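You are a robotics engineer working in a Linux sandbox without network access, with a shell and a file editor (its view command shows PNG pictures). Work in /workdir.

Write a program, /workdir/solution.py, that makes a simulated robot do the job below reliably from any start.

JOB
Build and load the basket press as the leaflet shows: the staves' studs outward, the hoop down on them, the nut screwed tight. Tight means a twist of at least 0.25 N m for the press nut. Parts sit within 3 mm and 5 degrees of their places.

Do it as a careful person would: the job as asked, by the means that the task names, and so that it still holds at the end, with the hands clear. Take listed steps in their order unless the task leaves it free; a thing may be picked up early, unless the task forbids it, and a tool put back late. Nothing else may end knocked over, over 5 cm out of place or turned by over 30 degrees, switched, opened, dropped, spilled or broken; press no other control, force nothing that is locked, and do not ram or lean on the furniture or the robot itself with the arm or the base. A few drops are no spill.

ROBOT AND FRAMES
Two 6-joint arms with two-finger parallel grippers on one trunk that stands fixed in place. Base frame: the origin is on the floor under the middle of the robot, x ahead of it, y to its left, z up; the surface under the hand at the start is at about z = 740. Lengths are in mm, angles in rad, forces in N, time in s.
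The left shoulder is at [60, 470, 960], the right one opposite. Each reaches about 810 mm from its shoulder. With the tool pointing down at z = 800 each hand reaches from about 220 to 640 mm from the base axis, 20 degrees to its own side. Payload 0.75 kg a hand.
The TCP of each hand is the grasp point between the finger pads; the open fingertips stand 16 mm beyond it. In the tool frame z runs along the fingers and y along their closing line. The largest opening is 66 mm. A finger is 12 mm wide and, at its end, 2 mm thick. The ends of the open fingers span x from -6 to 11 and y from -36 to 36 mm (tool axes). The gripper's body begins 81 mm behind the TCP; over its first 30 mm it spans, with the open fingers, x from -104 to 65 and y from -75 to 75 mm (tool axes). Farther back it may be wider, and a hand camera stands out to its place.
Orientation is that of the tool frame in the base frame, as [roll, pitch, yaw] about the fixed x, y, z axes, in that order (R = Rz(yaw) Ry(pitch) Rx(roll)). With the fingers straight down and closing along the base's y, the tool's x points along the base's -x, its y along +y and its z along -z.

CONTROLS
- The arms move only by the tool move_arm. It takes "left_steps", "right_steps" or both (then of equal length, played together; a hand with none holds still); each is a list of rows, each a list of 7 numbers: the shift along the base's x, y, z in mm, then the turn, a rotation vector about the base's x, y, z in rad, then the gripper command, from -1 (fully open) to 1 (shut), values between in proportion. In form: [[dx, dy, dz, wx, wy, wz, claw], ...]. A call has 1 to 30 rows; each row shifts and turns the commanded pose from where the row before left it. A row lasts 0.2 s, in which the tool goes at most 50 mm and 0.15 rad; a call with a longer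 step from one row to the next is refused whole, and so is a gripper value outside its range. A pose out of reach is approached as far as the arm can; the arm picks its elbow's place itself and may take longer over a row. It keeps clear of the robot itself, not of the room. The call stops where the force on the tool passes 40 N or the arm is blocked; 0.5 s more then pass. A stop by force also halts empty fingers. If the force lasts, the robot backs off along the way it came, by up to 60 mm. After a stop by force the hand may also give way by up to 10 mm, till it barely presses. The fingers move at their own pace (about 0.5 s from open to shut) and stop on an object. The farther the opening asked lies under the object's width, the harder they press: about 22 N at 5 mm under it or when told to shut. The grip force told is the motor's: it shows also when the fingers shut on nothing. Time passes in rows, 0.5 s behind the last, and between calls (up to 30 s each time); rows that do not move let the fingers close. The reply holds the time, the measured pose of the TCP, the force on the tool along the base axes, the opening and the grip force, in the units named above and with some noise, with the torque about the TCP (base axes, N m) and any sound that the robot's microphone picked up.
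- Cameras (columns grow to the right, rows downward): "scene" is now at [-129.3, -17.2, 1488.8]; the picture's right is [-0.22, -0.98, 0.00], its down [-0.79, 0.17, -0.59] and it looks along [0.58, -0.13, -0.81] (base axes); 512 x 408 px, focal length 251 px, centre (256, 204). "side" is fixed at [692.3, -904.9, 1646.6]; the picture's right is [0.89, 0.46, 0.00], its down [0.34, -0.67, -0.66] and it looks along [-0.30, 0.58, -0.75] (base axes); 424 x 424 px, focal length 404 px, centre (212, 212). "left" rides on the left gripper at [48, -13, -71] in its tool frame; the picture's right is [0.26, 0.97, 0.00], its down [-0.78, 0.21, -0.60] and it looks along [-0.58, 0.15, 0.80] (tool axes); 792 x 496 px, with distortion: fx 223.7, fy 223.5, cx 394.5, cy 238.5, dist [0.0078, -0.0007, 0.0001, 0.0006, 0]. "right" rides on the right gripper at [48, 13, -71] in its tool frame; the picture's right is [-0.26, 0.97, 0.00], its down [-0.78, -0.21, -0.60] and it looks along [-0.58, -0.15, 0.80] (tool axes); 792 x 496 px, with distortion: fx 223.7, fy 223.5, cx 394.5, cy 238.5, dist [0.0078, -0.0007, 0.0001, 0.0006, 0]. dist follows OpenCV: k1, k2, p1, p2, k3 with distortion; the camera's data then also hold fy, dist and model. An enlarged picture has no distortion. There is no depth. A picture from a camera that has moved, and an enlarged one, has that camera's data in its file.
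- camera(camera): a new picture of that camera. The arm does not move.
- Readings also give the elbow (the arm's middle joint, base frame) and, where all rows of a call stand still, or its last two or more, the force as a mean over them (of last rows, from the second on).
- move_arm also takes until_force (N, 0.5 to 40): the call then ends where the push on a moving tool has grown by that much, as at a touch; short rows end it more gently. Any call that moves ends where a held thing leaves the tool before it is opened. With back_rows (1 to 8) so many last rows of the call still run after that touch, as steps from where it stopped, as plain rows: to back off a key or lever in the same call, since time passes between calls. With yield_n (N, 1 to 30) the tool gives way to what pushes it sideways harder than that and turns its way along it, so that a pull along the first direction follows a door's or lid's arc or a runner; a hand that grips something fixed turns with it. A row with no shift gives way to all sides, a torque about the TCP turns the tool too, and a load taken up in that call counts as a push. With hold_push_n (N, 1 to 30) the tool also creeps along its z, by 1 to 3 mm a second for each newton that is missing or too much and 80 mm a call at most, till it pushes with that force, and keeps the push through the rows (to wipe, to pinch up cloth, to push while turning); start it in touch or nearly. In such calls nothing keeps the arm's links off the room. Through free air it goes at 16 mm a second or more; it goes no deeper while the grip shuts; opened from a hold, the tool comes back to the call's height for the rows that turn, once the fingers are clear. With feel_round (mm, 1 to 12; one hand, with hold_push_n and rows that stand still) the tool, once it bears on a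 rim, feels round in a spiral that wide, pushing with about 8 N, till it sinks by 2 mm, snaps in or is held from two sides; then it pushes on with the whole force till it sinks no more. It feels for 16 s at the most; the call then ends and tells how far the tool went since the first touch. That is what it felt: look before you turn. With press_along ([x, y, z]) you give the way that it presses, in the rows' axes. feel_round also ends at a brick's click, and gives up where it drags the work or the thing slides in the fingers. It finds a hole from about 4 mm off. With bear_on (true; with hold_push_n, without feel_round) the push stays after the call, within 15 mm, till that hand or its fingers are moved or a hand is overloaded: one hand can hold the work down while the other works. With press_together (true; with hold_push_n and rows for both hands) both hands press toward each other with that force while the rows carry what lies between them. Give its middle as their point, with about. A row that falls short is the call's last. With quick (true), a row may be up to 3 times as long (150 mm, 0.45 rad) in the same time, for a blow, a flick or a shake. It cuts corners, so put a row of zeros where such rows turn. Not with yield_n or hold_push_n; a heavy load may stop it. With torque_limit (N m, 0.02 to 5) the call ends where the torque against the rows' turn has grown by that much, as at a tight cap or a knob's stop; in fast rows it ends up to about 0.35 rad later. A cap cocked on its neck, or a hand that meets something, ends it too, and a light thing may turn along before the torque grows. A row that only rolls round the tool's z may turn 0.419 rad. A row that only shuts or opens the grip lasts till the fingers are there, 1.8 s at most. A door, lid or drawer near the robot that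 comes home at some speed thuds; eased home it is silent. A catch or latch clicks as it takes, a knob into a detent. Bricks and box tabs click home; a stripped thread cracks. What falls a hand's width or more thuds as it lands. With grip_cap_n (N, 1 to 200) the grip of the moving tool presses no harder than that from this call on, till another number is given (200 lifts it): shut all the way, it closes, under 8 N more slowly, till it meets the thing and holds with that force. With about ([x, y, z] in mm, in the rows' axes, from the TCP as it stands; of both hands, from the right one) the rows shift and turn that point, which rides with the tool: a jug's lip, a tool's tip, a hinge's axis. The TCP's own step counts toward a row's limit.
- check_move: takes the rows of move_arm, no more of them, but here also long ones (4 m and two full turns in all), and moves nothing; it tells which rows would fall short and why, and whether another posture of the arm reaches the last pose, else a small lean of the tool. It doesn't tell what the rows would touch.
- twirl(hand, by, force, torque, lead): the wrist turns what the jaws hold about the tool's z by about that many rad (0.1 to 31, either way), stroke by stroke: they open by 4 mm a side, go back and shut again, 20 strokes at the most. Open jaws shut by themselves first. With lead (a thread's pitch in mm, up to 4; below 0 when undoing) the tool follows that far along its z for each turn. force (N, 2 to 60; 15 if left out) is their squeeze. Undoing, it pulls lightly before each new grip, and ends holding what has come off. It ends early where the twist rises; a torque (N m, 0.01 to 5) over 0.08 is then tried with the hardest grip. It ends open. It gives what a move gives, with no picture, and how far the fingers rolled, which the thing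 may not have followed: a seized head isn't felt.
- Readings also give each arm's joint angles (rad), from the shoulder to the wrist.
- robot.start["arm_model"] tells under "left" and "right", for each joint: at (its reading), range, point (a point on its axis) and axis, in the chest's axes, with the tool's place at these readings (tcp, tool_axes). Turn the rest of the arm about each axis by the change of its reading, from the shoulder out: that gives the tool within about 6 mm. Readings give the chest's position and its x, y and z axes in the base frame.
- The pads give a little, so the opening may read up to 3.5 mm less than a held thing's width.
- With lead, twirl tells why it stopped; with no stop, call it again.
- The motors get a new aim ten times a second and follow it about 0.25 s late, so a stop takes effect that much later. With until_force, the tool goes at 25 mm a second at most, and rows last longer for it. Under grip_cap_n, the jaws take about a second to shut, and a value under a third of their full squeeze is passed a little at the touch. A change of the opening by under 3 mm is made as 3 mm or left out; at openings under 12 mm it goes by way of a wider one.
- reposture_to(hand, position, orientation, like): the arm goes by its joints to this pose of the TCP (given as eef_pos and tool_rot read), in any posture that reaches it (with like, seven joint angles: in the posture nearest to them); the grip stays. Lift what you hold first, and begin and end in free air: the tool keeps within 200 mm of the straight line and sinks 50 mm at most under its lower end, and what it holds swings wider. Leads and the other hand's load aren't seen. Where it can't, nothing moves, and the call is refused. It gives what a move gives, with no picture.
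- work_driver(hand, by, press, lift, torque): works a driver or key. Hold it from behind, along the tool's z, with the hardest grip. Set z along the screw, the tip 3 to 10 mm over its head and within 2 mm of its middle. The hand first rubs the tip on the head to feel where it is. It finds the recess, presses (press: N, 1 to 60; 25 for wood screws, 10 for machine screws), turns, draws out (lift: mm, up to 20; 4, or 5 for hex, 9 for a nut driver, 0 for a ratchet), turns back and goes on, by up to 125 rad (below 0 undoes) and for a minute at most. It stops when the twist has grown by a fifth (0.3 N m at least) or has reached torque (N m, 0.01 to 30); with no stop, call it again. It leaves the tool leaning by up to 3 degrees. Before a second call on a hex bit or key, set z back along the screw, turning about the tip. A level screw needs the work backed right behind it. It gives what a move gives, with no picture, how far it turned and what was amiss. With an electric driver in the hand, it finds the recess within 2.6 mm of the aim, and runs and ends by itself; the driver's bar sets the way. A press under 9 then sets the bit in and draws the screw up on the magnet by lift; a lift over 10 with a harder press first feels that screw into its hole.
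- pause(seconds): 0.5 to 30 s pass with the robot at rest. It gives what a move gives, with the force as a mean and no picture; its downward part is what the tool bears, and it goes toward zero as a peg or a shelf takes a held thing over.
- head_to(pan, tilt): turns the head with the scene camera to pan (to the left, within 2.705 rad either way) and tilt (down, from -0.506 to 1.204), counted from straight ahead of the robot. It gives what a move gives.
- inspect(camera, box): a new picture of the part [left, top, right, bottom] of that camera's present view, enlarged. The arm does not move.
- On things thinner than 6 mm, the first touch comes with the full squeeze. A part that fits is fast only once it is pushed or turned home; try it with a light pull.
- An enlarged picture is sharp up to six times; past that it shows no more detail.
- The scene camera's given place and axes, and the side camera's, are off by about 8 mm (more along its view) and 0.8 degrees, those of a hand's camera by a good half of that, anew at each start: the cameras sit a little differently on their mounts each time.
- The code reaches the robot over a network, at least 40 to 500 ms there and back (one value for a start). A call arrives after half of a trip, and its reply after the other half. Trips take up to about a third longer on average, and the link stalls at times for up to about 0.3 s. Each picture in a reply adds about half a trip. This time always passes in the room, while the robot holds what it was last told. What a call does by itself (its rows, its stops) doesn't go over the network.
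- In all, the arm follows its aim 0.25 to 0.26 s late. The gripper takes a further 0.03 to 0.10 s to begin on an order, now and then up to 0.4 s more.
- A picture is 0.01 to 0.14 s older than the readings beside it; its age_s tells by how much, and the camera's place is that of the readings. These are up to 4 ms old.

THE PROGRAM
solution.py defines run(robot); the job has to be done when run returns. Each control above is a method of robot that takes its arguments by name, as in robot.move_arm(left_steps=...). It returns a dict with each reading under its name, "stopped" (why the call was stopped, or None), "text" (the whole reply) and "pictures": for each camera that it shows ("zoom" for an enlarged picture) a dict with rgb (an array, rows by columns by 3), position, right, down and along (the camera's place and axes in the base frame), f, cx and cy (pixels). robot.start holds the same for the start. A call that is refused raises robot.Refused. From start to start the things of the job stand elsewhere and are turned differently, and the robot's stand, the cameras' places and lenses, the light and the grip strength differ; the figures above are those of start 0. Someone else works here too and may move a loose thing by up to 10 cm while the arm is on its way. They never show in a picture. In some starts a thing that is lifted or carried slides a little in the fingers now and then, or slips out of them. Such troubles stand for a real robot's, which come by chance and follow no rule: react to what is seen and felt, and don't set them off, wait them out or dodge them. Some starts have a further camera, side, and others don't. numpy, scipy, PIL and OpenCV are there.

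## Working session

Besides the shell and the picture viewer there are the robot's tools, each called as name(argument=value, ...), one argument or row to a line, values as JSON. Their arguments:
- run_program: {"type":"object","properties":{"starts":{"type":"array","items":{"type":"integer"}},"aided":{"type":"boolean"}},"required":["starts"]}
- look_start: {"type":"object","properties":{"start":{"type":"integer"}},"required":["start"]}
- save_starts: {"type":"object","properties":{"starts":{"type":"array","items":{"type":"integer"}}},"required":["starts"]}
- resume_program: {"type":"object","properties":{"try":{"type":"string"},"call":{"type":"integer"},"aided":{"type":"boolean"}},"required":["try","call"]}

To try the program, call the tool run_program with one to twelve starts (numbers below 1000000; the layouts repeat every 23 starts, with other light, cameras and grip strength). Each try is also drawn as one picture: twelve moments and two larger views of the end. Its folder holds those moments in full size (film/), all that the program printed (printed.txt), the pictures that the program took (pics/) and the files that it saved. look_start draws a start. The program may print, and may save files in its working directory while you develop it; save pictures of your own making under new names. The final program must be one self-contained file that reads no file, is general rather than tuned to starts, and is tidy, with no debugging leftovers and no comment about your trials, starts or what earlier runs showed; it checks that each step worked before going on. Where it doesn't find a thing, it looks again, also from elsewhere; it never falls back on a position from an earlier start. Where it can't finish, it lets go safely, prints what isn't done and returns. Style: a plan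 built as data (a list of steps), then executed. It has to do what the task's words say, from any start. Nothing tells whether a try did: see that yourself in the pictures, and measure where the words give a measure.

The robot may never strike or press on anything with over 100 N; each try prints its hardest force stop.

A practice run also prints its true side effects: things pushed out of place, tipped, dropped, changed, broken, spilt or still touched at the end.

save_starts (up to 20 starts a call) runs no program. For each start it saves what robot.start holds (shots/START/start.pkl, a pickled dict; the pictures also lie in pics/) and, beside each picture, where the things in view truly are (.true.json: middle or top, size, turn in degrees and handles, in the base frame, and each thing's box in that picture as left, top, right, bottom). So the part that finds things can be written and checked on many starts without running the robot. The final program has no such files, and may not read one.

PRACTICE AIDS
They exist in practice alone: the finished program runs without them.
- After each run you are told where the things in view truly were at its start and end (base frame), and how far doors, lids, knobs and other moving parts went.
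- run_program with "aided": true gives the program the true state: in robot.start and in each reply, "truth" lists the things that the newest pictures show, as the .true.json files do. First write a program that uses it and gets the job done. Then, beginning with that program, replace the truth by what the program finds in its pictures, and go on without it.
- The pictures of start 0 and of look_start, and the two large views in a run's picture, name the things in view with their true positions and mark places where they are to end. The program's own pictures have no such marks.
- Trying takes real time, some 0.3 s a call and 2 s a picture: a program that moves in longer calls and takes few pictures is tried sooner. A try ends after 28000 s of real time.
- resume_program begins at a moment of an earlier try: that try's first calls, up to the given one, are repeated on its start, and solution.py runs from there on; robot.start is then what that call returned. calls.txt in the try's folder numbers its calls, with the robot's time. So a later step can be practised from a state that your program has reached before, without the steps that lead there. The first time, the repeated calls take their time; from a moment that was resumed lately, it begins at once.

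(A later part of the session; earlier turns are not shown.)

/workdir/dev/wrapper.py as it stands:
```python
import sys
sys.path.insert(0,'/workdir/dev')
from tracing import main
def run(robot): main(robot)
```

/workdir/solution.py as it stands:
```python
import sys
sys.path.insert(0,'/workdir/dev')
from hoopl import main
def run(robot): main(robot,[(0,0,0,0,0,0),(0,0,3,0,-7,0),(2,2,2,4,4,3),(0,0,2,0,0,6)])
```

```bash
cd /workdir; cut -c1-210 runs/059_start135/log.txt | head -120
```

```text
restored /workdir/runs/058_start135/state_0374_740.9.pkl 1
## 374 fill hoop 0 t=741
== 374 hoop 0 right from [ 496. -447.  741.] to [ 432. -253.  864.] more 0 cost 0.8 w 28.8 pad [77.  0. 15.] lean 1 swivel 0.00 0 1.7s
   377 locate 0.84/218 [ 0.4 -0.5 -1.5 -0.  -0.   0.1]
      settle False 5 [ 0.1  2.1 -2.2 -0.3 -0.   0.1]
      grip 386 w 28.5 F [6.8 0.2 1. ]
   388 in_hand 0.78/233 [-0.2 -0.1  2.5  0.4  0.   0. ]
   391 gauge 0.79/233 [ 0.2 -0.6 -0.1  0.4  0.  -0. ] | 0.71/1113 [ 0.1 -0.3 -0.2  0.1 -0.   0.2]
      off [-1.8  0.6 48.6 -0.2  0.1  0.1] held [-0.7 -0.1 -1.8  0.   0.4  0. ] w 28.5 F [-0.1  0.2 -0.7]
   397 gauge 0.82/230 [ 0.  -0.8 -0.1  0.3  0.  -0.1] | 0.71/1020 [-0.1 -0.3 -0.2  0.1 -0.   0.3]
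      off [ 0.1  0.7 23.2  0.1 -0.1 -0.1] held [-0.9 -0.1 -1.8  0.   0.3  0.1] w 28.5 F [1.4 0.6 0.3]
RES jitter [0. 0. 0. 0. 0. 0.]
   403 confirm 0.60/1291 [ 0.  -0.1 -0.6  0.1 -0.1  0.3] | 0.78/237 [ 0.2  2.1  0.9 -0.  -0.2 -0.2]
      sits True [ 0.2  2.1  0.   0.   0.  -0.2]
RES confirm True [ 0.21  2.11  0.    0.    0.   -0.  ]
   406 locate 0.75/225 [ 0.1  0.2  0.3  0.2 -0.1  0.3]
      grip 410 w 5.3 F [-1.9 -0.5  0.5]
   412 in_hand 0.81/191 [-0.1 -0.3  0.8  0.3  0.2 -0.2]
   413 gauge 0.84/191 [ 0.1 -0.3 -0.1  0.3 -0.1 -0.2] | 0.60/778 [ 0.2  0.1 -0.1 -0.1 -0.1  0. ]
      off [ 0.   1.4  0.4  0.1 -0.   0.2] held [ 0.5  0.8 -0.4  0.  -0.1  0.4] w 5.3 F [ 4.1 -1.1 -0.9]
   415 gauge 0.83/216 [-0.1  0.  -0.1  0.2  0.1 -0.2] | 0.62/771 [ 0.2 -0.3 -0.1  0.  -0.2  0.1]
      off [-0.1  0.8  1.2  0.1  0.1 -0. ] held [ 0.4  0.4 -0.3 -0.  -0.2  0.3] w 5.3 F [ 1.5  0.2 -5.9]
   421 confirm 0.60/1129 [ 0.3 -0.1  0.1  0.  -0.1  0.3] | 0.77/231 [ 0.  -0.9  0.4  0.1 -0.1 -0.1]
      sits True [ 0.  -0.8  0.   0.   0.  -0.1]
RES confirm True [ 0.03 -0.85  0.    0.    0.   -0.  ]
RES cycle 0 True
== 421 hoop 0 right from [ 433. -253.  864.] to [ 500. -500.  740.] more 1 cost 5.2 w 6 pad [77.  0. 10.] lean 1 swivel 0.00 0 2.7s
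   424 locate 0.83/133 [ 0.3 -0.1 -0.1 -0.  -0.4  0.1]
      grip 427 w 5.3 F [0.8 0.4 6.6]
   429 in_hand 0.83/157 [-0.3  0.  -1.4 -0.3 -0.3 -0.2]
   431 in_hand 0.84/196 [-0.4 -0.5  0.6  0.3  0.4  0.1]
   438 locate 0.87/233 [-0.2 -0.3 -0.5  0.1  0.2  0.3]
## 438 fill hoop 0 t=848
== 438 hoop 0 right from [ 497. -500.  739.] to [ 432. -253.  864.] more 0 cost 0.8 w 28.8 pad [77.  0. 15.] lean 1 swivel 0.00 0 1.9s
   440 locate 0.83/215 [-0.1 -0.2 -0.1  0.1 -0.1 -0.1]
      grip 443 w 28.5 F [ 0.5 -0.5 10.7]
   445 in_hand 0.77/230 [-0.3 -0.6 -0.8 -0.   0.1  0. ]
   447 gauge 0.82/232 [ 0.1 -0.6  2.5 -1.1  0.  -0.1] | 0.68/1127 [ 0.1 -0.4 -0.3  0.  -0.   0.3]
      off [-0.8 -1.  49.1 -0.  -0.9 -0.2] held [-0.3 -0.4 -3.3  0.1 -1.1  0.1] w 28.5 F [1.  0.7 0.4]
   452 gauge 0.81/228 [ 0.1 -0.6 -0.2 -1.2 -0.1 -0.2] | 0.69/1013 [ 0.1 -0.4 -0.5  0.1 -0.1  0.2]
      off [ 0.   0.1 24.1 -0.1  0.   0.2] held [-0.2 -0.4 -3.2  0.  -1.2  0.2] w 28.5 F [ 0.8  0.6 -0.9]
RES jitter [ 0.  0.  3.  0. -7.  0.]
   458 confirm 0.63/1322 [ 0.1 -0.6 -0.3  0.1 -0.1  0.4] | 0.79/249 [-0.2  0.3  0.5 -0.   0.  -0.2]
      sits True [-0.2  0.3  0.   0.   0.  -0.2]
RES confirm True [-0.24  0.32  0.    0.    0.   -0.  ]
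   460 locate 0.75/236 [-0.1  0.3  0.2  0.1  0.   0.4]
      grip 464 w 5.3 F [1.  0.  0.2]
   466 in_hand 0.80/201 [ 0.4 -0.   0.4  0.3  0.3 -0.2]
   467 gauge 0.84/201 [ 0.  -0.  -0.1  0.2  0.  -0.2] | 0.61/778 [ 0.5  0.1 -0.3 -0.1 -0.   0. ]
      off [-0.4  1.6  1.3  0.2 -0.3  0.6] held [ 0.6  0.4  0.5  0.  -0.3  0.3] w 5.3 F [ 0.1  0.6 -0.4]
   469 gauge 0.80/202 [-0.1 -0.1  0.2  0.3  0.  -0.2] | 0.62/784 [ 0.5  0.  -0.4 -0.1 -0.   0. ]
      off [-0.4  1.9  1.8  0.3 -0.1  0.1] held [ 0.6  0.6  0.3  0.1 -0.3  0.4] w 5.3 F [4.9 0.7 0.4]
   475 confirm 0.58/1123 [ 0.8 -0.2 -0.1  0.   0.1  0.2] | 0.74/214 [-0.   1.5  0.3 -0.1 -0.1  0.1]
      sits True [0.  1.5 0.  0.  0.  0.1]
RES confirm True [0.   1.46 0.   0.   0.   0.  ]
RES cycle 1 True
== 475 hoop 0 right from [ 431. -253.  864.] to [ 500. -500.  740.] more 1 cost 5.2 w 6 pad [77.  0. 10.] lean 1 swivel 0.00 0 2.8s
   478 locate 0.80/110 [ 0.2  0.4 -0.2 -0.1 -0.3  0.1]
      grip 481 w 5.3 F [0.8 1.7 8.2]
   483 in_hand 0.83/165 [ 0.8 -0.  -0.3 -0.6 -0.1 -0.3]
   485 in_hand 0.84/201 [-0.6 -0.6  0.9  0.4  0.2  0.1]
   492 locate 0.87/226 [ 0.1 -0.6 -0.2  0.2  0.2 -0. ]
## 492 fill hoop 0 t=941
== 492 hoop 0 right from [ 501. -499.  740.] to [ 432. -253.  864.] more 0 cost 0.8 w 28.8 pad [77.  0. 15.] lean 1 swivel 0.00 0 1.7s
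   494 locate 0.83/215 [-0.2 -0.  -0.2 -0.1 -0.  -0. ]
      grip 497 w 28.5 F [-0.5  0.   4.2]
   499 in_hand 0.78/232 [-0.9 -0.6  0.2 -0.1  0.1  0. ]
   501 gauge 0.79/232 [-0.1 -0.6  0.1 -0.1  0.1  0. ] | 0.68/1103 [-0.  -0.5 -0.2  0.1 -0.   0.1]
      off [ 0.1 -0.2 49.8 -0.2  0.1  0.3] held [-0.6 -0.9 -0.4  0.2 -0.1 -0. ] w 28.5 F [0.3 1.4 0. ]
   507 gauge 0.79/231 [ 0.2 -0.6 -0.2 -0.2 -0.1  0. ] | 0.69/1004 [-0.  -0.4 -0.4  0.  -0.1  0.1]
      off [ 0.9 -0.1 25.8  0.1 -0.  -0.2] held [-0.6 -0.7 -0.3  0.1 -0.2 -0. ] w 28.5 F [ 0.2  0.2 -0.3]
RES jitter [2. 2. 2. 4. 4. 3.]
   513 confirm 0.59/1250 [-0.1 -0.2 -0.4  0.1 -0.1  0.1] | 0.80/235 [-2.   1.6  0.6 -0.1 -0.2  4.9]
      sits False [-2.   1.6  0.6 -0.1 -0.2  4.9]
RES confirm False [-2.    1.59  0.57 -0.   -0.    0.09]
   516 locate 0.76/245 [ 0.   0.3 -0.4  0.2  0.   0.3]
      grip 520 w 5.3 F [-2.3  0.4 -0.7]
   522 in_hand 0.83/218 [ 0.4 -0.  -0.2 -0.2  0.1 -0.1]
   523 gauge 0.84/218 [-0.   0.1  0.  -0.3  0.  -0.1] | 0.62/707 [ 0.2 -0.3 -0.3 -0.   0.   0.1]
      off [-2.1 -0.2  1.5 -0.4 -0.   5. ] held [ 0.2 -0.3  0.5 -0.2 -0.1 -0.1] w 5.3 F [-1.7 -0.6 -2.4]
   525 gauge 0.80/202 [ 0.  -0.1  0.5  0.  -0.  -0. ] | 0.63/761 [ 0.4 -0.1 -0.4 -0.  -0.   0.1]
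      off [-0.2  1.   1.   0.2  0.4  0.4] held [ 0.6  0.1  0.2 -0.  -0.1  0.1] w 5.3 F [ 4.7 -0.9 -3.4]
   531 confirm 0.60/1127 [ 0.3 -0.4  0.2 -0.1 -0.1  0.3] | 0.74/231 [0.2 1.  0.2 0.  0.1 0.3]
      sits True [0.2 1.  0.  0.  0.  0.3]
RES confirm True [0.19 1.02 0.   0.   0.   0.  ]
RES cycle 2 True
== 531 hoop 0 right from [ 431. -253.  864.] to [ 500. -500.  740.] more 1 cost 5.2 w 6 pad [77.  0. 10.] lean 1 swivel 0.00 0 2.7s
   534 locate 0.78/122 [ 0.2  0.2 -0.1  0.1 -0.3  0.2]
      grip 538 w 5.3 F [2.4 1.2 7.6]
   540 in_hand 0.85/190 [ 0.9 -0.2 -0.8 -0.  -0.6 -0. ]
   542 in_hand 0.85/201 [-0.5 -0.5  1.2  0.3  0.6  0.2]
   549 locate 0.88/233 [-0.7 -1.6 -0.7  0.2  0.1  0.6]
## 549 fill hoop 0 t=1036
== 549 hoop 0 right from [ 498. -500.  739.] to [ 432. -253.  864.] more 0 cost 0.8 w 28.8 pad [77.  0. 15.] lean 1 swivel 0.00 0 1.7s
   551 locate 0.81/216 [ 0.1  0.  -0.  -0.   0.1 -0.1]
      grip 556 w 28.5 F [ 3.8  0.5 -0.6]
   558 in_hand 0.78/231 [ 0.3 -0.5 -0.7  0.2  0.3  0. ]
   560 gauge 0.79/230 [ 0.3 -0.5  0.2  0.3 -0.  -0. ] | 0.66/1128 [-0.  -0.2 -0.3  0.   0.   0.3]
      off [-0.8 -0.2 49.7 -0.1 -0.   0. ] held [-0.6  0.7  0.9  0.3  0.3  0. ] w 28.5 F [0.9 0.8 0.4]
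   563 gauge 0.79/228 [-0.2 -0.5 -0.2  0.1 -0.1 -0.1] | 0.67/1034 [ 0.2 -0.4 -0.6  0.   0.   0.3]
      off [-0.4  0.7 24.9  0.1 -0.1  0.1] held [-0.5  0.5  0.9  0.1  0.1  0.1] w 28.5 F [1.5 0.  0.1]
RES jitter [0. 0. 2. 0. 0. 6.]
   569 confirm 0.49/1292 [ 0.1 -0.3 -0.4 -0.   0.   0. ] | 0.79/247 [-0.5 -0.1  0.8  0.1 -0.2  6.2]
      sits False [-0.5 -0.1  0.8  0.1 -0.2  6.2]
RES confirm False [-0.5  -0.08  0.85  0.   -0.    0.11]
   571 locate 0.74/233 [-0.   0.4 -0.3  0.1 -0.1  0.1]
      grip 576 w 5.3 F [ 1.3 -0.7  1.3]
   578 in_hand 0.80/204 [ 0.2 -0.1 -0.3  0.  -0.  -0.1]
   579 gauge 0.82/205 [ 0.  -0.1 -0.1  0.   0.  -0.1] | 0.56/717 [ 0.8  0.  -0.1 -0.1  0.1 -0.1]
      off [-0.8  1.1  0.8  0.1 -0.4  6.7] held [-0.1  0.2  0.4 -0.1  0.   0.1] w 5.3 F [-2.9  1.4 -0.8]
   581 gauge 0.81/185 [-0.   0.  -0.   0.   0.1 -0.1] | 0.64/770 [ 0.4 -0.  -0.   0.  -0.1  0. ]
      off [ 0.4  0.7  0.6  0.   0.3 -0.3] held [-0.1  0.1  0.5 -0.1 -0.1  0.1] w 5.3 F [ 3.1 -0.2 -2. ]
   587 confirm 0.57/1176 [ 0.4 -0.1  0.1  0.   0.1  0.2] | 0.73/199 [ 1.5 -0.   0.3  0.  -0.3 -0.3]
      sits True [ 1.5 -0.   0.   0.   0.  -0.3]
RES confirm True [ 1.52 -0.03  0.    0.    0.   -0.  ]
RES cycle 3 True
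```

```bash
cd /workdir; cp core.py dev/core_v6.py; cp dev/wrapper.py solution.py
```

```text
(no output)
```

run_program(
  starts=[144,146,147,148],
)

```text
start 144: the program ran to its end; ended at 1583 s after 809 calls; force stops 0; side effects: none; picture: runs/060_start144/film.png
truly, at the start (base frame, mm): oak stave middle [604.0, 101.0, 792.0], turned -113.0 degrees; oak stave middle [575.0, -106.0, 792.0], turned 119.0 degrees; oak stave middle [602.0, 298.0, 792.0], turned 23.0 degrees; oak stave middle [585.0, 157.0, 792.0], turned 156.0 degrees; oak stave middle [521.0, -22.0, 792.0], turned -165.0 degrees; oak stave middle [358.0, 74.0, 792.0], turned -165.0 degrees; oak stave middle [345.0, 133.0, 792.0], turned -134.0 degrees; oak stave middle [614.0, -174.0, 747.0], turned -108.0 degrees; iron hoop middle [510.0, -323.0, 748.0], turned -77.0 degrees; pomace parcel middle [336.0, -6.0, 780.0], turned 85.0 degrees; half board middle [365.0, -305.0, 753.0], turned -84.0 degrees; press block middle [254.0, -431.0, 753.0], turned -38.0 degrees; pomace parcel middle [348.0, 245.0, 780.0], turned 73.0 degrees; half board middle [344.0, -471.0, 753.0], turned -110.0 degrees; press block middle [582.0, -625.0, 753.0], turned 65.0 degrees; press nut middle [289.0, -241.0, 756.0], turned -87.0 degrees
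truly, at the end (base frame, mm): oak stave middle [370.0, -150.0, 842.0], turned -90.0 degrees; oak stave middle [430.0, -209.0, 842.0], turned 0.0 degrees; oak stave middle [472.0, -192.0, 842.0], turned 45.0 degrees; oak stave middle [388.0, -108.0, 842.0], turned -135.0 degrees; oak stave middle [472.0, -108.0, 842.0], turned 135.0 degrees; oak stave middle [490.0, -150.0, 842.0], turned 90.0 degrees; oak stave middle [430.0, -91.0, 842.0], turned -180.0 degrees; oak stave middle [388.0, -192.0, 842.0], turned -45.0 degrees; iron hoop middle [430.0, -150.0, 872.0], turned 90.0 degrees; pomace parcel middle [459.0, -150.0, 830.0], turned -90.0 degrees; half board middle [405.0, -150.0, 883.0], turned 90.0 degrees; press block middle [430.0, -128.0, 895.0], turned 91.0 degrees; pomace parcel middle [403.0, -148.0, 830.0], turned 90.0 degrees; half board middle [455.0, -149.0, 883.0], turned -90.0 degrees; press block middle [430.0, -171.0, 895.0], turned 88.0 degrees; press nut middle [430.0, -150.0, 924.0], turned 18.0 degrees
Trouble: a block is not where it should be
The press is built and the nut is tight.

start 146: the program ran to its end; ended at 1532 s after 715 calls; force stops 0; side effects: none; picture: runs/060_start146/film.png
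truly, at the start (base frame, mm): oak stave middle [597.0, 382.0, 792.0], turned -80.0 degrees; oak stave middle [576.0, 171.0, 792.0], turned -54.0 degrees; oak stave middle [618.0, -59.0, 747.0], turned -81.0 degrees; oak stave middle [250.0, -28.0, 792.0], turned 175.0 degrees; oak stave middle [607.0, 111.0, 792.0], turned 131.0 degrees; oak stave middle [573.0, 12.0, 792.0], turned 145.0 degrees; oak stave middle [630.0, 281.0, 792.0], turned 20.0 degrees; oak stave middle [437.0, 72.0, 792.0], turned -179.0 degrees; iron hoop middle [545.0, -263.0, 748.0], turned 81.0 degrees; pomace parcel middle [328.0, 188.0, 780.0], turned -178.0 degrees; half board middle [333.0, -197.0, 753.0], turned -117.0 degrees; press block middle [318.0, -573.0, 753.0], turned -124.0 degrees; pomace parcel middle [281.0, 308.0, 780.0], turned 128.0 degrees; half board middle [372.0, -336.0, 753.0], turned 122.0 degrees; press block middle [473.0, -415.0, 753.0], turned -51.0 degrees; press nut middle [373.0, 313.0, 756.0], turned -2.0 degrees
truly, at the end (base frame, mm): oak stave middle [597.0, 382.0, 792.0], turned -80.0 degrees; oak stave middle [388.0, -8.0, 842.0], turned -135.0 degrees; oak stave middle [286.0, -399.0, 747.0], turned 31.0 degrees; oak stave middle [472.0, -8.0, 842.0], turned 135.0 degrees; oak stave middle [607.0, 111.0, 792.0], turned 131.0 degrees; oak stave middle [489.0, -50.0, 842.0], turned 90.0 degrees; oak stave middle [630.0, 281.0, 792.0], turned 20.0 degrees; oak stave middle [430.0, 9.0, 842.0], turned -180.0 degrees; iron hoop middle [545.0, -263.0, 748.0], turned 81.0 degrees; pomace parcel middle [458.0, -50.0, 830.0], turned -90.0 degrees; half board middle [333.0, -197.0, 753.0], turned -117.0 degrees; press block middle [318.0, -573.0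, 753.0], turned -124.0 degrees; pomace parcel middle [403.0, -47.0, 830.0], turned 90.0 degrees; half board middle [372.0, -336.0, 753.0], turned 122.0 degrees; press block middle [473.0, -415.0, 753.0], turned -51.0 degrees; press nut middle [373.0, 313.0, 756.0], turned -2.0 degrees
Trouble: a stave is not where it should be
Trouble: a stave is not where it should be
Trouble: a stave is not where it should be
Trouble: a stave is not where it should be
Trouble: a stave is not where it should be
Trouble: a stave is not where it should be
Trouble: a stave is not where it should be
Trouble: a stave is not where it should be
Trouble: a stave is not where it should be
Trouble: a stave is not where it should be
Not done: stand the staves in their slots, studs outward; lower the hoop onto the studs; lay in the

start 147: the program ran to its end; ended at 1732 s after 807 calls; force stops 0; side effects: none; picture: runs/060_start147/film.png
truly, at the start (base frame, mm): oak stave middle [567.0, -67.0, 792.0], turned 53.0 degrees; oak stave middle [298.0, 75.0, 792.0], turned -100.0 degrees; oak stave middle [642.0, -178.0, 792.0], turned 126.0 degrees; oak stave middle [341.0, 141.0, 792.0], turned 168.0 degrees; oak stave middle [430.0, 285.0, 792.0], turned 143.0 degrees; oak stave middle [664.0, 216.0, 792.0], turned -39.0 degrees; oak stave middle [406.0, -23.0, 792.0], turned 160.0 degrees; oak stave middle [598.0, 337.0, 792.0], turned -18.0 degrees; iron hoop middle [546.0, -389.0, 748.0], turned 30.0 degrees; pomace parcel middle [399.0, 53.0, 780.0], turned -87.0 degrees; half board middle [335.0, -164.0, 753.0], turned 110.0 degrees; press block middle [342.0, -620.0, 753.0], turned -4.0 degrees; pomace parcel middle [353.0, 285.0, 780.0], turned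 108.0 degrees; half board middle [434.0, -598.0, 753.0], turned -103.0 degrees; press block middle [352.0, -376.0, 753.0], turned 164.0 degrees; press nut middle [315.0, -6.0, 756.0], turned 64.0 degrees
truly, at the end (base frame, mm): oak stave middle [522.0, -108.0, 842.0], turned 135.0 degrees; oak stave middle [480.0, -90.0, 842.0], turned -180.0 degrees; oak stave middle [438.0, -192.0, 842.0], turned -45.0 degrees; oak stave middle [438.0, -108.0, 842.0], turned -135.0 degrees; oak stave middle [480.0, -209.0, 842.0], turned 0.0 degrees; oak stave middle [420.0, -150.0, 842.0], turned -90.0 degrees; oak stave middle [539.0, -150.0, 842.0], turned 90.0 degrees; oak stave middle [522.0, -192.0, 842.0], turned 45.0 degrees; iron hoop middle [480.0, -151.0, 872.0], turned 90.0 degrees; pomace parcel middle [507.0, -151.0, 830.0], turned -90.0 degrees; half board middle [506.0, -149.0, 883.0], turned -90.0 degrees; press block middle [480.0, -129.0, 895.0], turned 90.0 degrees; pomace parcel middle [453.0, -150.0, 830.0], turned 90.0 degrees; half board middle [455.0, -150.0, 883.0], turned 90.0 degrees; press block middle [479.0, -173.0, 895.0], turned -90.0 degrees; press nut middle [480.0, -150.0, 924.0], turned 20.0 degrees
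Trouble: the stave cannot be brought to its place
The press is built and the nut is tight.

start 148: the program ran to its end; ended at 1961 s after 880 calls; force stops 0; side effects: none; picture: runs/060_start148/film.png
truly, at the start (base frame, mm): oak stave middle [654.0, 111.0, 792.0], turned 174.0 degrees; oak stave middle [271.0, 210.0, 792.0], turned -66.0 degrees; oak stave middle [586.0, -30.0, 792.0], turned -93.0 degrees; oak stave middle [545.0, -213.0, 792.0], turned -163.0 degrees; oak stave middle [447.0, 327.0, 792.0], turned 137.0 degrees; oak stave middle [545.0, 320.0, 792.0], turned -14.0 degrees; oak stave middle [444.0, -35.0, 792.0], turned -152.0 degrees; oak stave middle [615.0, 244.0, 792.0], turned -164.0 degrees; iron hoop middle [501.0, -397.0, 748.0], turned -99.0 degrees; pomace parcel middle [318.0, 91.0, 780.0], turned -135.0 degrees; half board middle [251.0, -163.0, 753.0], turned -80.0 degrees; press block middle [382.0, -396.0, 753.0], turned 14.0 degrees; pomace parcel middle [359.0, 278.0, 780.0], turned 62.0 degrees; half board middle [314.0, -615.0, 753.0], turned 133.0 degrees; press block middle [495.0, -579.0, 753.0], turned -20.0 degrees; press nut middle [277.0, -43.0, 756.0], turned -50.0 degrees
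truly, at the end (base frame, mm): oak stave middle [388.0, -192.0, 842.0], turned -45.0 degrees; oak stave middle [388.0, -108.0, 842.0], turned -135.0 degrees; oak stave middle [430.0, -91.0, 842.0], turned -180.0 degrees; oak stave middle [489.0, -150.0, 842.0], turned 90.0 degrees; oak stave middle [430.0, -209.0, 842.0], turned 0.0 degrees; oak stave middle [472.0, -192.0, 842.0], turned 45.0 degrees; oak stave middle [472.0, -108.0, 842.0], turned 135.0 degrees; oak stave middle [370.0, -150.0, 842.0], turned -90.0 degrees; iron hoop middle [429.0, -151.0, 872.0], turned 90.0 degrees; pomace parcel middle [457.0, -149.0, 830.0], turned -90.0 degrees; half board middle [405.0, -150.0, 883.0], turned 90.0 degrees; press block middle [431.0, -171.0, 895.0], turned 90.0 degrees; pomace parcel middle [403.0, -150.0, 830.0], turned 90.0 degrees; half board middle [456.0, -149.0, 883.0], turned -90.0 degrees; press block middle [428.0, -129.0, 895.0], turned 90.0 degrees; press nut middle [430.0, -150.0, 924.0], turned -161.0 degrees
Trouble: the right arm was stopped on its way: stopped in row 5 (right hand): the held thi
Trouble: the hoop has left the fingers
The press is built and the nut is tight.
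```

```bash
cd /workdir; cat tools/brief.sh; tools/brief.sh runs/060_start146 | cut -c1-220 | head -150
```

```text
#!/bin/bash
# brief.sh RUNDIR... : the notable lines of logs
for d in "$@"; do echo "--- $d"; grep -E "^STOCK|^PRINT|^    at|^END|STOPPED|SOUND|sits False|Error|route None" $d/log.txt | grep -vE "missing \[\] odd [0-9]+s" | cut -c1-${W:-190}; done
--- runs/060_start146
STOCK 1 9 views missing [] odd stave[596. 378. 745.]~stave[  -4.    4.    5.   -0.    2. -167.] 174s
PRINT Trouble: a stave is not where it should be
    at locate < pick < carry_out < fill < attempt
STOCK 2 9 views missing [] odd stave[ 306. -446.  745.]~board[-58. 115.   5.  70.  67.  68.] stave[596. 377. 745.]~stave[  -5.    4.    5.   -0.    2. -167.] 49s
PRINT Trouble: a stave is not where it should be
    at locate < pick < carry_out < fill < attempt
STOCK 3 9 views missing [] odd stave[ 306. -446.  744.]~board[-58. 115.   4.  70.  67.  68.] stave[597. 377. 745.]~stave[  -5.    4.    5.   -0.    2. -167.] 54s
PRINT Trouble: a stave is not where it should be
    at locate < pick < carry_out < fill < attempt
STOCK 4 9 views missing [] odd stave[ 306. -446.  744.]~board[-58. 115.   4.  70.  67.  68.] stave[596. 377. 745.]~stave[  -5.    4.    5.   -0.    2. -167.] 66s
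PRINT Trouble: a stave is not where it should be
    at locate < pick < carry_out < fill < attempt
STOCK 5 9 views missing [] odd stave[ 306. -446.  744.]~board[-58. 115.   4.  70.  67.  68.] stave[596. 377. 744.]~stave[  -5.    4.    4.   -0.    2. -167.] 66s
PRINT Trouble: a stave is not where it should be
    at locate < pick < carry_out < fill < attempt
STOCK 6 9 views missing [] odd stave[ 306. -446.  744.]~board[-58. 115.   4.  70.  67.  68.] stave[596. 377. 745.]~stave[  -5.    4.    5.   -0.    2. -167.] 59s
PRINT Trouble: a stave is not where it should be
    at locate < pick < carry_out < fill < attempt
STOCK 7 9 views missing [] odd stave[ 306. -446.  744.]~board[-58. 115.   4.  70.  67.  68.] stave[596. 377. 745.]~stave[  -5.    4.    5.   -0.    2. -167.] 52s
PRINT Trouble: a stave is not where it should be
    at locate < pick < carry_out < fill < attempt
STOCK 8 9 views missing [] odd stave[ 306. -446.  744.]~board[-58. 114.   4.  70.  67.  68.] stave[596. 377. 745.]~stave[  -5.    4.    5.   -0.    2. -167.] 17s
PRINT Trouble: a stave is not where it should be
    at locate < pick < carry_out < fill < attempt
STOCK 9 9 views missing [] odd stave[ 306. -446.  744.]~board[-58. 115.   4.  70.  67.  68.] stave[596. 377. 745.]~stave[  -5.    4.    5.   -0.    2. -166.] 19s
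PRINT Trouble: a stave is not where it should be
    at locate < pick < carry_out < fill < attempt
STOCK 10 9 views missing [] odd stave[ 306. -446.  744.]~board[-58. 115.   4.  70.  67.  68.] stave[596. 377. 744.]~stave[  -5.    4.    4.   -0.    2. -167.] 56s
PRINT Trouble: a stave is not where it should be
    at locate < pick < carry_out < fill < attempt
PRINT Not done: stand the staves in their slots, studs outward; lower the hoop onto the studs; lay in the half boards; lay on the blocks; set the nut on the spindle; screw the nut tight
END 715 calls t=1532 real 1411
```

```bash
cd /workdir; cat src/8_survey.py src/4_find.py
```

```text
# ---------------------------------------------------------------- what stands where

STOCK = [kind for kind in KINDS for _ in KINDS[kind].seats]
UNSEEN = Bulk([cuboid(170, 900, -900, 600, BENCH, BENCH + SPINDLE)])  # where things may stand before they are found
SIGHTINGS = [("right", "press", 7), ("right", "rack", 3), ("left", "press", 4), ("left", "rack", 5)]
OUTLOOKS = [("right", 280, -480, 0, 0), ("right", 480, -360, 0.25, 0), ("right", 280, -160, 0, 0),
            ("right", 380, -140, 0, PI), ("right", 520, -200, 0.25, PI),
            ("left", 280, 250, 0, 0), ("left", 480, 160, 0.25, 0), ("left", 420, 180, 0, PI)]


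class Survey(Rig):
    """The robot with its knowledge of the bench."""

    def __init__(self, robot):
        super().__init__(robot)
        self.things, self.scenery, self.bench = [], [], None
        self.headings = cycle((PI / 2, -PI / 2, 0.5, -0.5))

    @property
    def press(self):
        return self.calibration.marks["press"]

    def fixtures(self):
        return [(SHAPES[name], where) for name, where in self.calibration.marks.items()] + self.scenery

    def obstacles(self, *without):
        bodies = [thing.body() for thing in self.things if thing not in without] + self.fixtures()
        return [(shape.bulk, where) for shape, where in bodies] + [(DECK, SAME)] + [(UNSEEN, SAME)] * (not self.bench)

    def assembly(self, *without):
        """The press with the parts that are in it."""
        return [(SHAPES["press"], self.press)] + [thing.body() for thing in self.things
                                                  if thing.seat is not None and thing not in without]

    def screens(self, thing):
        """All that may hide a thing."""
        return [(*body, 0.5) for body in self.assembly(thing)] + [
            (*other.body(), 1.5) for other in self.things if other.seat is None and other is not thing]

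    def travel(self, arm, tool, opening=None):
        """Take an arm to a pose through free air, with the other one out of its way."""
        for mover in sorted(self.arms, key=lambda a: a is arm):
            goal = mover.solve(tool if mover is arm else mover.home)
            if np.abs(goal - mover.q).max() > (0.01 if mover is arm else 0.1):
                load = [mover.load.thing] if mover.load else []
                width = opening if mover is arm and opening else mover.width
                stops = route(mover, mover.q, goal, width, self.obstacles(*load), mover.load)
                if stops is None:
                    raise Trouble(f"the {mover.name} arm finds no free way")
                self.sweep(mover, stops, opening if mover is arm else None)

    def park(self):
        self.travel(self.right, self.right.home)

    def find_fixtures(self):
        """Find the press and the rack with the head camera, which is turned for a second and a third look."""
        self.park()
        for pan in (None, 0.15, -0.3):
            if pan:
                self.robot.head_to(pan=pan, tilt=0.9)
                self.scene.told = camera_pose(self.robot.camera(camera="scene")["pictures"]["scene"])
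            evidence = Evidence([self.panorama()], [], -120)
            finds = [evidence.seek(name, 6)[0] for name in ("press", "rack")]
            if min(find.score for find in finds) > 0.3:
                self.calibration.marks = {find.kind: levelled(find.where, BENCH) for find in finds}
                return
        raise Trouble("the press and the rack are not both in sight")

    def sighting(self, camera, mark, spread):
        """Add a look at the press or the rack to the calibration; gives the view in that thing's frame, or None."""
        shape, where = SHAPES[mark], self.calibration.marks[mark]
        view = self.look(camera, carry(where, shape.corners), 1.6 * spread)
        fit = hunt(view, [(shape, where)], where, (spread,) * 3 + (spread / 300,) * 3)
        if fit.share < 0.4 or fit.count < 100:
            return None
        self.calibration.add(camera, camera.told, view, mark, fit)
        self.calibration.adjust()
        return View(view.rgb, view.f, view.centre, inv(fit.motion @ where) @ view.camera)

    def calibrate(self):
        """Learn where the cameras and hands truly are, from many sides of the press and the rack."""
        for mark in self.calibration.marks:
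            self.sighting(self.scene, mark, 8)
        taken, views = {arm: [arm.q] for arm in self.arms}, {"press": [], "rack": []}
        for name, mark, count in SIGHTINGS:
            arm = getattr(self, name)
            target = carry(self.calibration.marks[mark], SHAPES[mark].middle * 0.7)
            for q in viewpoints(arm, target, taken[arm], count):
                self.travel(arm, arm.tool(q))
                view = self.sighting(arm, mark, 18 if len(taken[arm]) < 4 else 8)
                if view:
                    taken[arm].append(q)
                    views[mark].append(view)
        if min(len(stops) for stops in taken.values()) < 6 or np.median(np.abs(self.calibration.residual)) > 1.5:
            raise Trouble("the cameras do not agree on where the press is")
        self.calibration.marks["press"] = self.press @ facing(views["press"], Thing("press", SAME), [])

    def overviews(self, heading):
        """Wide views from high over the bench with both hand cameras, turned by a heading."""
        views = []
        for name, x, y, lean, yaw in OUTLOOKS:
            arm = getattr(self, name)
            tool = shift(x, y, BENCH + 350) @ turn("y", -lean) @ turn("z", yaw + heading - 0.27 * arm.side) @ DOWN
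            if within_reach(arm.solve(tool)) > 0:
                self.travel(arm, tool, 14)
                views.append(self.mosaic(arm, np.zeros(2), 2, 2, 1))
        return views

    def take_stock(self):
        """Find all the parts that are not in the press; while some are missing, look from other sides."""
        seated = [thing for thing in self.things if thing.seat is not None]
        wanted = list(STOCK)
        for thing in seated:
            wanted.remove(thing.kind)
        self.park()
        views = [self.panorama()]
        if not self.scenery:
            leaflet = Evidence(views, self.fixtures(), self.press[1, 3]).leaflet()
            self.scenery = [(SHAPES["leaflet"], leaflet.where)] * int(leaflet.score > 0.3)
        known = self.fixtures() + [thing.body() for thing in seated]
        hints = [(thing.kind, thing.where) for thing in self.things if thing.seat is None]
        hints += [(kind, self.press @ seat) for kind in wanted[:1] for seat in KINDS[kind].seats if self.bench]
        for again in range(3):
            views = views[:1] + views[1:][-8:] + self.overviews(next(self.headings) if again else 0)
            loose, missing = inventory(views, known, wanted, self.press[1, 3], hints)
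            if not missing:
                break
        self.things = seated + loose
        if not self.bench:
            corners = [carry(where, shape.corners) for shape, where in self.fixtures()[:2] + [t.body() for t in loose]]
            self.bench = Bulk([prism(np.vstack(corners)[:, :2], BENCH - 100, BENCH + 100)])


# ---------------------------------------------------------------- finding things on the bench

CELL = 2.5                                         # the grid on which things are sought
LYING = (3, 3, 2.5, 0.005, 0.005, 0.12)            # how far from a place on the grid a thing may lie
LEANING = (3, 3, 3, 0.14, 0.14, 0.14)              # the same for one that is not flat on the bench
BEARINGS = unit(np.array([b for b in product(range(-2, 3), repeat=3) if b > (0, 0, 0) and np.gcd.reduce(b) == 1]))
TUMBLES = pose(Rotation.from_quat(np.random.default_rng(0).normal(size=(3500, 4))).as_matrix())
Find = namedtuple("Find", "score kind where")


class Thing:
    def __init__(self, kind, where):
        self.kind, self.shape, self.where = kind, SHAPES[kind], where
        self.seat, self.moves = None, 0

    def body(self):
        return self.shape, self.where

    def corners(self):
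        return carry(self.where, self.shape.corners)

    def frame(self):
        return pose(at=carry(self.where, self.shape.middle))

    def upright(self):
        return self.where[2, 2] > 0.995


class Evidence:
    """For each place over the bench, how well the views agree that an edge runs there."""

    def __init__(self, views, bodies, middle):
        self.sharp, self.views = views, [view.reduced(2) for view in views]
        self.maps = [np.int8(np.round(120 * edge_maps(view, 1.0))) for view in self.views]
        self.screens, self.layers = [(shape.bulk, where, 2) for shape, where in bodies], {}
        self.grid = np.dstack(np.mgrid[150:825:CELL, -615:615:CELL]).astype(np.float32) + np.float32((0, middle))
        self.coarse = self.grid[3::6, 3::6].reshape(-1, 2)
        wood = prism(np.mgrid[200:620:12, -620:320:12].reshape(2, -1).T, BENCH)
        self.wood = [np.median(np.vstack([self.tints(view, wood), (0.4, 0)]), 0) for view in self.views]

    def tints(self, view, points):
        """The tints at those of the points that a view shows."""
        pixels = view.project(points)
        return sample(view.colour, pixels[None])[0, view.shows(pixels) & view.clear(points, self.screens), 1:]

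    def fine(self, values):
        return values.reshape(len(self.grid) // 6, -1).repeat(6, 0).repeat(6, 1)

    def agreement(self, pictures, height, bearings):
        """The mean of the views' maps over the grid at a height, for edges with each of some bearings."""
        points, coarse = np.dstack([self.grid, np.full_like(self.grid[..., 0], height)]), prism(self.coarse, height)
        totals, count = np.zeros((len(bearings), *self.grid.shape[:2]), np.int16), 0.7
        for view, maps in zip(self.views, pictures):
            pixels = view.project(points).round().astype(np.int32)
            seen = view.shows(pixels, 1) & self.fine(view.clear(coarse, self.screens))
            pixels, count = seen * (pixels[..., 1] * view.size[0] + pixels[..., 0]), count + seen
            for total, along in zip(totals, bearings):
                way = view.project(coarse + along) - view.project(coarse)
                total += seen * maps.ravel()[pixels + maps[0].size * self.fine(direction(way[:, ::-1] * (1, -1)))]
        return totals / np.float32(count)

    def volume(self, kind):
        """On a coarser grid that also runs upward: a kind's edges of each bearing, and its inside (0 to 5)."""
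        masks = [np.int8([cv2.dilate(np.uint8(tinted(kind, view.colour[..., 1:] - wood)), None)] * 8)
                 for view, wood in zip(self.views, self.wood)]
        slabs = []
        for height in BENCH + np.arange(0, 220, 2 * CELL):
            inside = self.agreement(masks, height, BEARINGS[:1])[0] ** 3
            layers = [*self.agreement(self.maps, height, BEARINGS) * cv2.dilate(inside, None) / 3, 6 * inside]
            slabs.append(np.uint8([np.clip(cv2.pyrDown(layer) + 0.5, 0, 5) for layer in layers]))
        return np.stack(slabs, 1)

    def peaks(self, shape, rest, count):
        """The likeliest poses of a shape that lies on the bench in a given way."""
        eyes = carry(inv(rest), 500 * lathe((0.7, 1), sides=8))
        seen = np.bincount(np.concatenate([shape.edges(eye) for eye in eyes]), minlength=len(shape.points))
        index = np.searchsorted(np.cumsum(seen), np.linspace(1, seen.sum(), 90))
        reach = length(carry(rest, shape.corners)[:, :2]).max()
        poses = turn("z", np.linspace(0, 2 * PI, 4 * round(max(9, reach / 5)), endpoint=False)) @ rest
        stamps = [list(map(stamp, carry(placed, shape.points[index]), shape.along[index] @ placed[:3, :3].T))
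                  for placed in poses]
        wanted = {layer for row in stamps for layer, _ in row} - set(self.layers)
        for height in {height for height, _ in wanted}:
            bearings = [along for level, along in wanted if level == height]
            for along, layer in zip(bearings, self.agreement(self.maps, height, bearings)):
                self.layers[height, along] = np.pad(np.int8(np.round(layer)), 100)
        rows, columns = self.grid.shape[:2]
        scores = np.zeros((len(poses), rows, columns), np.int16)
        for score, row in zip(scores, stamps):
            for layer, (i, j) in row:
                score += self.layers[layer][i:i + rows, j:j + columns]
        best = scores.max(0)
        cells = np.argwhere((best >= cv2.dilate(best, np.ones((9, 9)))) & (best > 0))
        return [shift(*self.grid[i, j], BENCH) @ poses[np.argmax(scores[:, i, j])]
                for i, j in cells[np.argsort(-best[tuple(cells.T)])[:count]]]

    def tumbled(self, kind, count):
        """Like peaks, for a part that may lean on other things or lie on them."""
        shape, volume, ranked = SHAPES[kind], self.volume(kind), []
        flat, size = volume.reshape(len(volume), -1), volume.shape[1:]
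        for placed in [*TUMBLES, *(turn("z", k * PI / 20) @ rest for rest in KINDS[kind].rests for k in range(40))]:
            placed = shift(*-carry(placed, shape.corners).min(0)) @ placed
            upper = np.flatnonzero(np.maximum(shape.n1 @ placed[2, :3], shape.n2 @ placed[2, :3]) > 0.1)
            index = upper[np.linspace(0, len(upper) - 1, 40).astype(int)]
            x, y, z = np.round(carry(placed, [*shape.points[index], *shape.inside[:10]]) / (2 * CELL)).astype(int).T
            layers = [*np.abs(shape.along[index] @ (BEARINGS @ placed[:3, :3]).T).argmax(1), *[-1] * 10]
            starts = np.ravel_multi_index((z, x, y), size)
            score = np.zeros(flat.shape[1] - starts.max(), np.uint8)
            for layer, start in zip(layers, starts):
                score += flat[layer, start:start + len(score)]
            z, x, y = np.unravel_index(np.argmax(score), size)
            ranked.append((-int(score.max()), shift(*self.grid[2 * x, 2 * y], BENCH + 2 * CELL * z) @ placed))
        poses = np.array([where for _, where in sorted(ranked, key=lambda entry: entry[0])[:600]])
        middles = carry(poses, shape.middle[None])
        return poses[np.tril(length(middles - middles[:, 0]) < 25).sum(1) <= 6][:count]

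    def weigh(self, kind, where, spread=LYING):
        """Fit a thing from about its pose, and score it by its edges and its tint."""
        shape = SHAPES[kind]
        fit = align(self.sharp, [(shape, where)], pose(at=carry(where, shape.middle)), spread, self.screens, (6, 3), 20)
        where = fit.motion @ where
        inside = carry(where, shape.inside)
        seen = np.vstack([self.tints(view, inside) - wood for view, wood in zip(self.views, self.wood)])
        alike = tinted(kind, seen).sum() / (len(seen) + 1)
        return Find(fit.share * fit.count / (fit.count + 25) * min(1, 0.25 + alike), kind, where)

    def seek(self, kind, count, effort=1):
        """Scored poses, the best first, of a thing that stands (effort 1), lies flat (2) or lies anyhow (3)."""
        finds = [self.weigh(kind, where) for rest in (KINDS[kind].rests if effort > 1 else [SAME])
                 for where in self.peaks(SHAPES[kind], rest, count)]
        for where in self.tumbled(kind, 4 * count) if effort > 2 else ():
            find = self.weigh(kind, where, LEANING)
            finds.append(Find(0.93 * find.score, kind, right_way_up(kind, find.where)))
        return sorted(finds, key=lambda find: -find.score)

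    def leaflet(self):
        """The pose at which the leaflet's lower outline has most paper inside it and least outside."""
        view, sheet = self.views[0], turn("y", LEAFLET_LEAN)
        shade = np.median(view.colour[..., 0])
        paper = np.clip((self.wood[0][0] - view.colour[..., 1]) / 0.2, 0, 1) * (view.colour[..., 0] > shade - 0.2)
        paper = cv2.GaussianBlur(paper.astype(np.float32), (0, 0), 2.5)
        inner, outer = (carry(sheet, [(0, y, gap) for y in range(-200, 201, 25)]
                              + [(0, side * (212.5 - gap), z) for side in (-1, 1) for z in range(12, 110, 12)])
                        for gap in (10, -10))
        places, best = pose(at=prism(self.grid[::2, ::2].reshape(-1, 2), BENCH)), Find(0, "leaflet", SAME)
        for yaw in np.arange(-0.6, 0.6, 0.03):
            poses = places @ turn("z", yaw)
            score = sum(sign * sample(paper, view.project(carry(poses, points)).reshape(len(self.grid) // 2, -1, 2))
                        for sign, points in ((1, inner), (-1, outer))).reshape(len(poses), -1).mean(1)
            if score.max() > best.score:
                best = Find(score.max(), "leaflet", poses[np.argmax(score)])
        return best


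def tinted(kind, tints):
    """Which tints, counted from the bench's, are those of a kind of thing."""
    own = np.array(TINTS[kind])
    return ((tints - 0.4 * own) @ (own * (1, 6)) > 0) & (tints[..., 0] * own[0] > -0.03)


def stamp(point, along):
    """The layer (height, bearing) that is nearest to a point of an edge, and the point's cell in that layer."""
    level = abs(along[2]) < 0.3
    height = 4 * round(point[2] / 4) if level else 20 * round(point[2] / 20)
    heading = np.round(np.arctan2(along[1], along[0]) * 8 / PI) % 8 * PI / 8
    bearing = (np.cos(heading), np.sin(heading), 0) if level else np.round(2.4 * along * np.sign(along[2])) + 0.0
    cell = 100 + np.round((point + along * (height - point[2]) * along[2])[:2] / CELL).astype(int)
    return (BENCH + height, tuple(bearing)), cell


def apart(shape, a, b):
    """How far the farthest corner of a shape moves from one pose to another."""
    return length(carry(a, shape.corners) - carry(b, shape.corners)).max()


def rest_of(kind, where):
    """The way of lying on the bench that is nearest to a part's pose."""
    return max(KINDS[kind].rests, key=lambda rest: rest[2, :3] @ where[2, :3])


def at_rest(kind, where):
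    rest = rest_of(kind, where)
    return levelled(where @ inv(rest), BENCH) @ rest


def right_way_up(kind, where):
    """The most upright pose in which a part looks as it does in this one; flat on the bench if it nearly is."""
    middle, ends = shift(*SHAPES[kind].middle), KINDS[kind].ends
    poses = where @ middle @ turn("y", np.arange(ends) * 2 * PI / ends) @ inv(middle)
    where = poses[np.argmax(poses[:, 2, 2])]
    return at_rest(kind, where) if apart(SHAPES[kind], where, at_rest(kind, where)) < 5 else where


def overlap(a, b):
    """Whether two bodies (shape, pose) reach well into each other."""
    return any(first.distance(carry(inv(here) @ there, points)).min() < -depth
               for (first, here), (second, there) in ((a, b), (b, a))
               for points, depth in ((second.inside, 2), (second.points, 3.5)))


def facing(views, thing, screens, doubt=0):
    """A thing's pose, turned if the views show its stud, lugs, wings or rib elsewhere by more than some doubt."""
    if thing.kind not in TELLTALES:
        return thing.where
    feature, remainder, turns = TELLTALES[thing.kind]
    poses = [where for where in thing.where @ turns if where[2, 2] * thing.where[2, 2] > -0.5]
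    evidence = doubt * np.eye(len(poses))[0]
    for (k, where), view in product(enumerate(poses), views):
        _, pixels, normals = sight(view, feature, where, [(remainder, where, -0.15), *screens])
        if len(pixels):
            offset, strength = crossings(view, pixels, normals, 3)
            evidence[k] += ((strength * np.exp(-0.5 * (offset / 1.3) ** 2)).max(1) - 0.3).sum()
    return poses[np.argmax(evidence)]


def registered(view, bodies):
    """A view with its camera moved by the little that lays known bodies on their edges."""
    fit = align([view], [body for body in bodies if body[0] is not SHAPES["leaflet"]], view.camera,
                (2, 2, 2, 0.003, 0.003, 0.003), spans=(8, 4), starts=24)
    moved = copy(view)
    moved.camera = inv(fit.motion) @ view.camera if fit.share > 0.4 else view.camera
    return moved


def inventory(views, known, wanted, middle, hints=()):
    """Things of the wanted kinds beside the known bodies: on the bench about a y, or at hints (kind, pose)."""
    found, missing = [], list(wanted)
    for least, effort in ((0.55, 0), (0.55, 1), (0.53, 2), (0.37, 3))[not hints:]:
        bodies = known + [(SHAPES[find.kind], find.where) for find in found]
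        views = [registered(view, bodies) for view in views]
        evidence = Evidence(views, bodies, middle)
        finds = [evidence.weigh(kind, where) for kind, where in hints if kind in missing]
        for kind in set(missing) if effort else ():
            finds += evidence.seek(kind, missing.count(kind) + 4, effort)
        del evidence
        for find in sorted(finds, key=lambda find: -find.score):
            body = (SHAPES[find.kind], find.where)
            if find.score > least and find.kind in missing and not any(overlap(body, other) for other in bodies):
                found.append(find)
                bodies.append(body)
                missing.remove(find.kind)
        if not missing:
            break
    things = [Thing(find.kind, find.where) for find in found]
    views = [registered(view, bodies) for view in views]
    for thing in things:
        screens = [(*other.body(), 1.5) for other in things if other is not thing]
        screens += [(shape.bulk, where, 2) for shape, where in known]
        for _ in range(2):
            thing.where = align(views, [thing.body()], thing.frame(), LYING, screens, (4, 3), 20).motion @ thing.where
            thing.where = facing(views, thing, screens)
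    return things, missing
```

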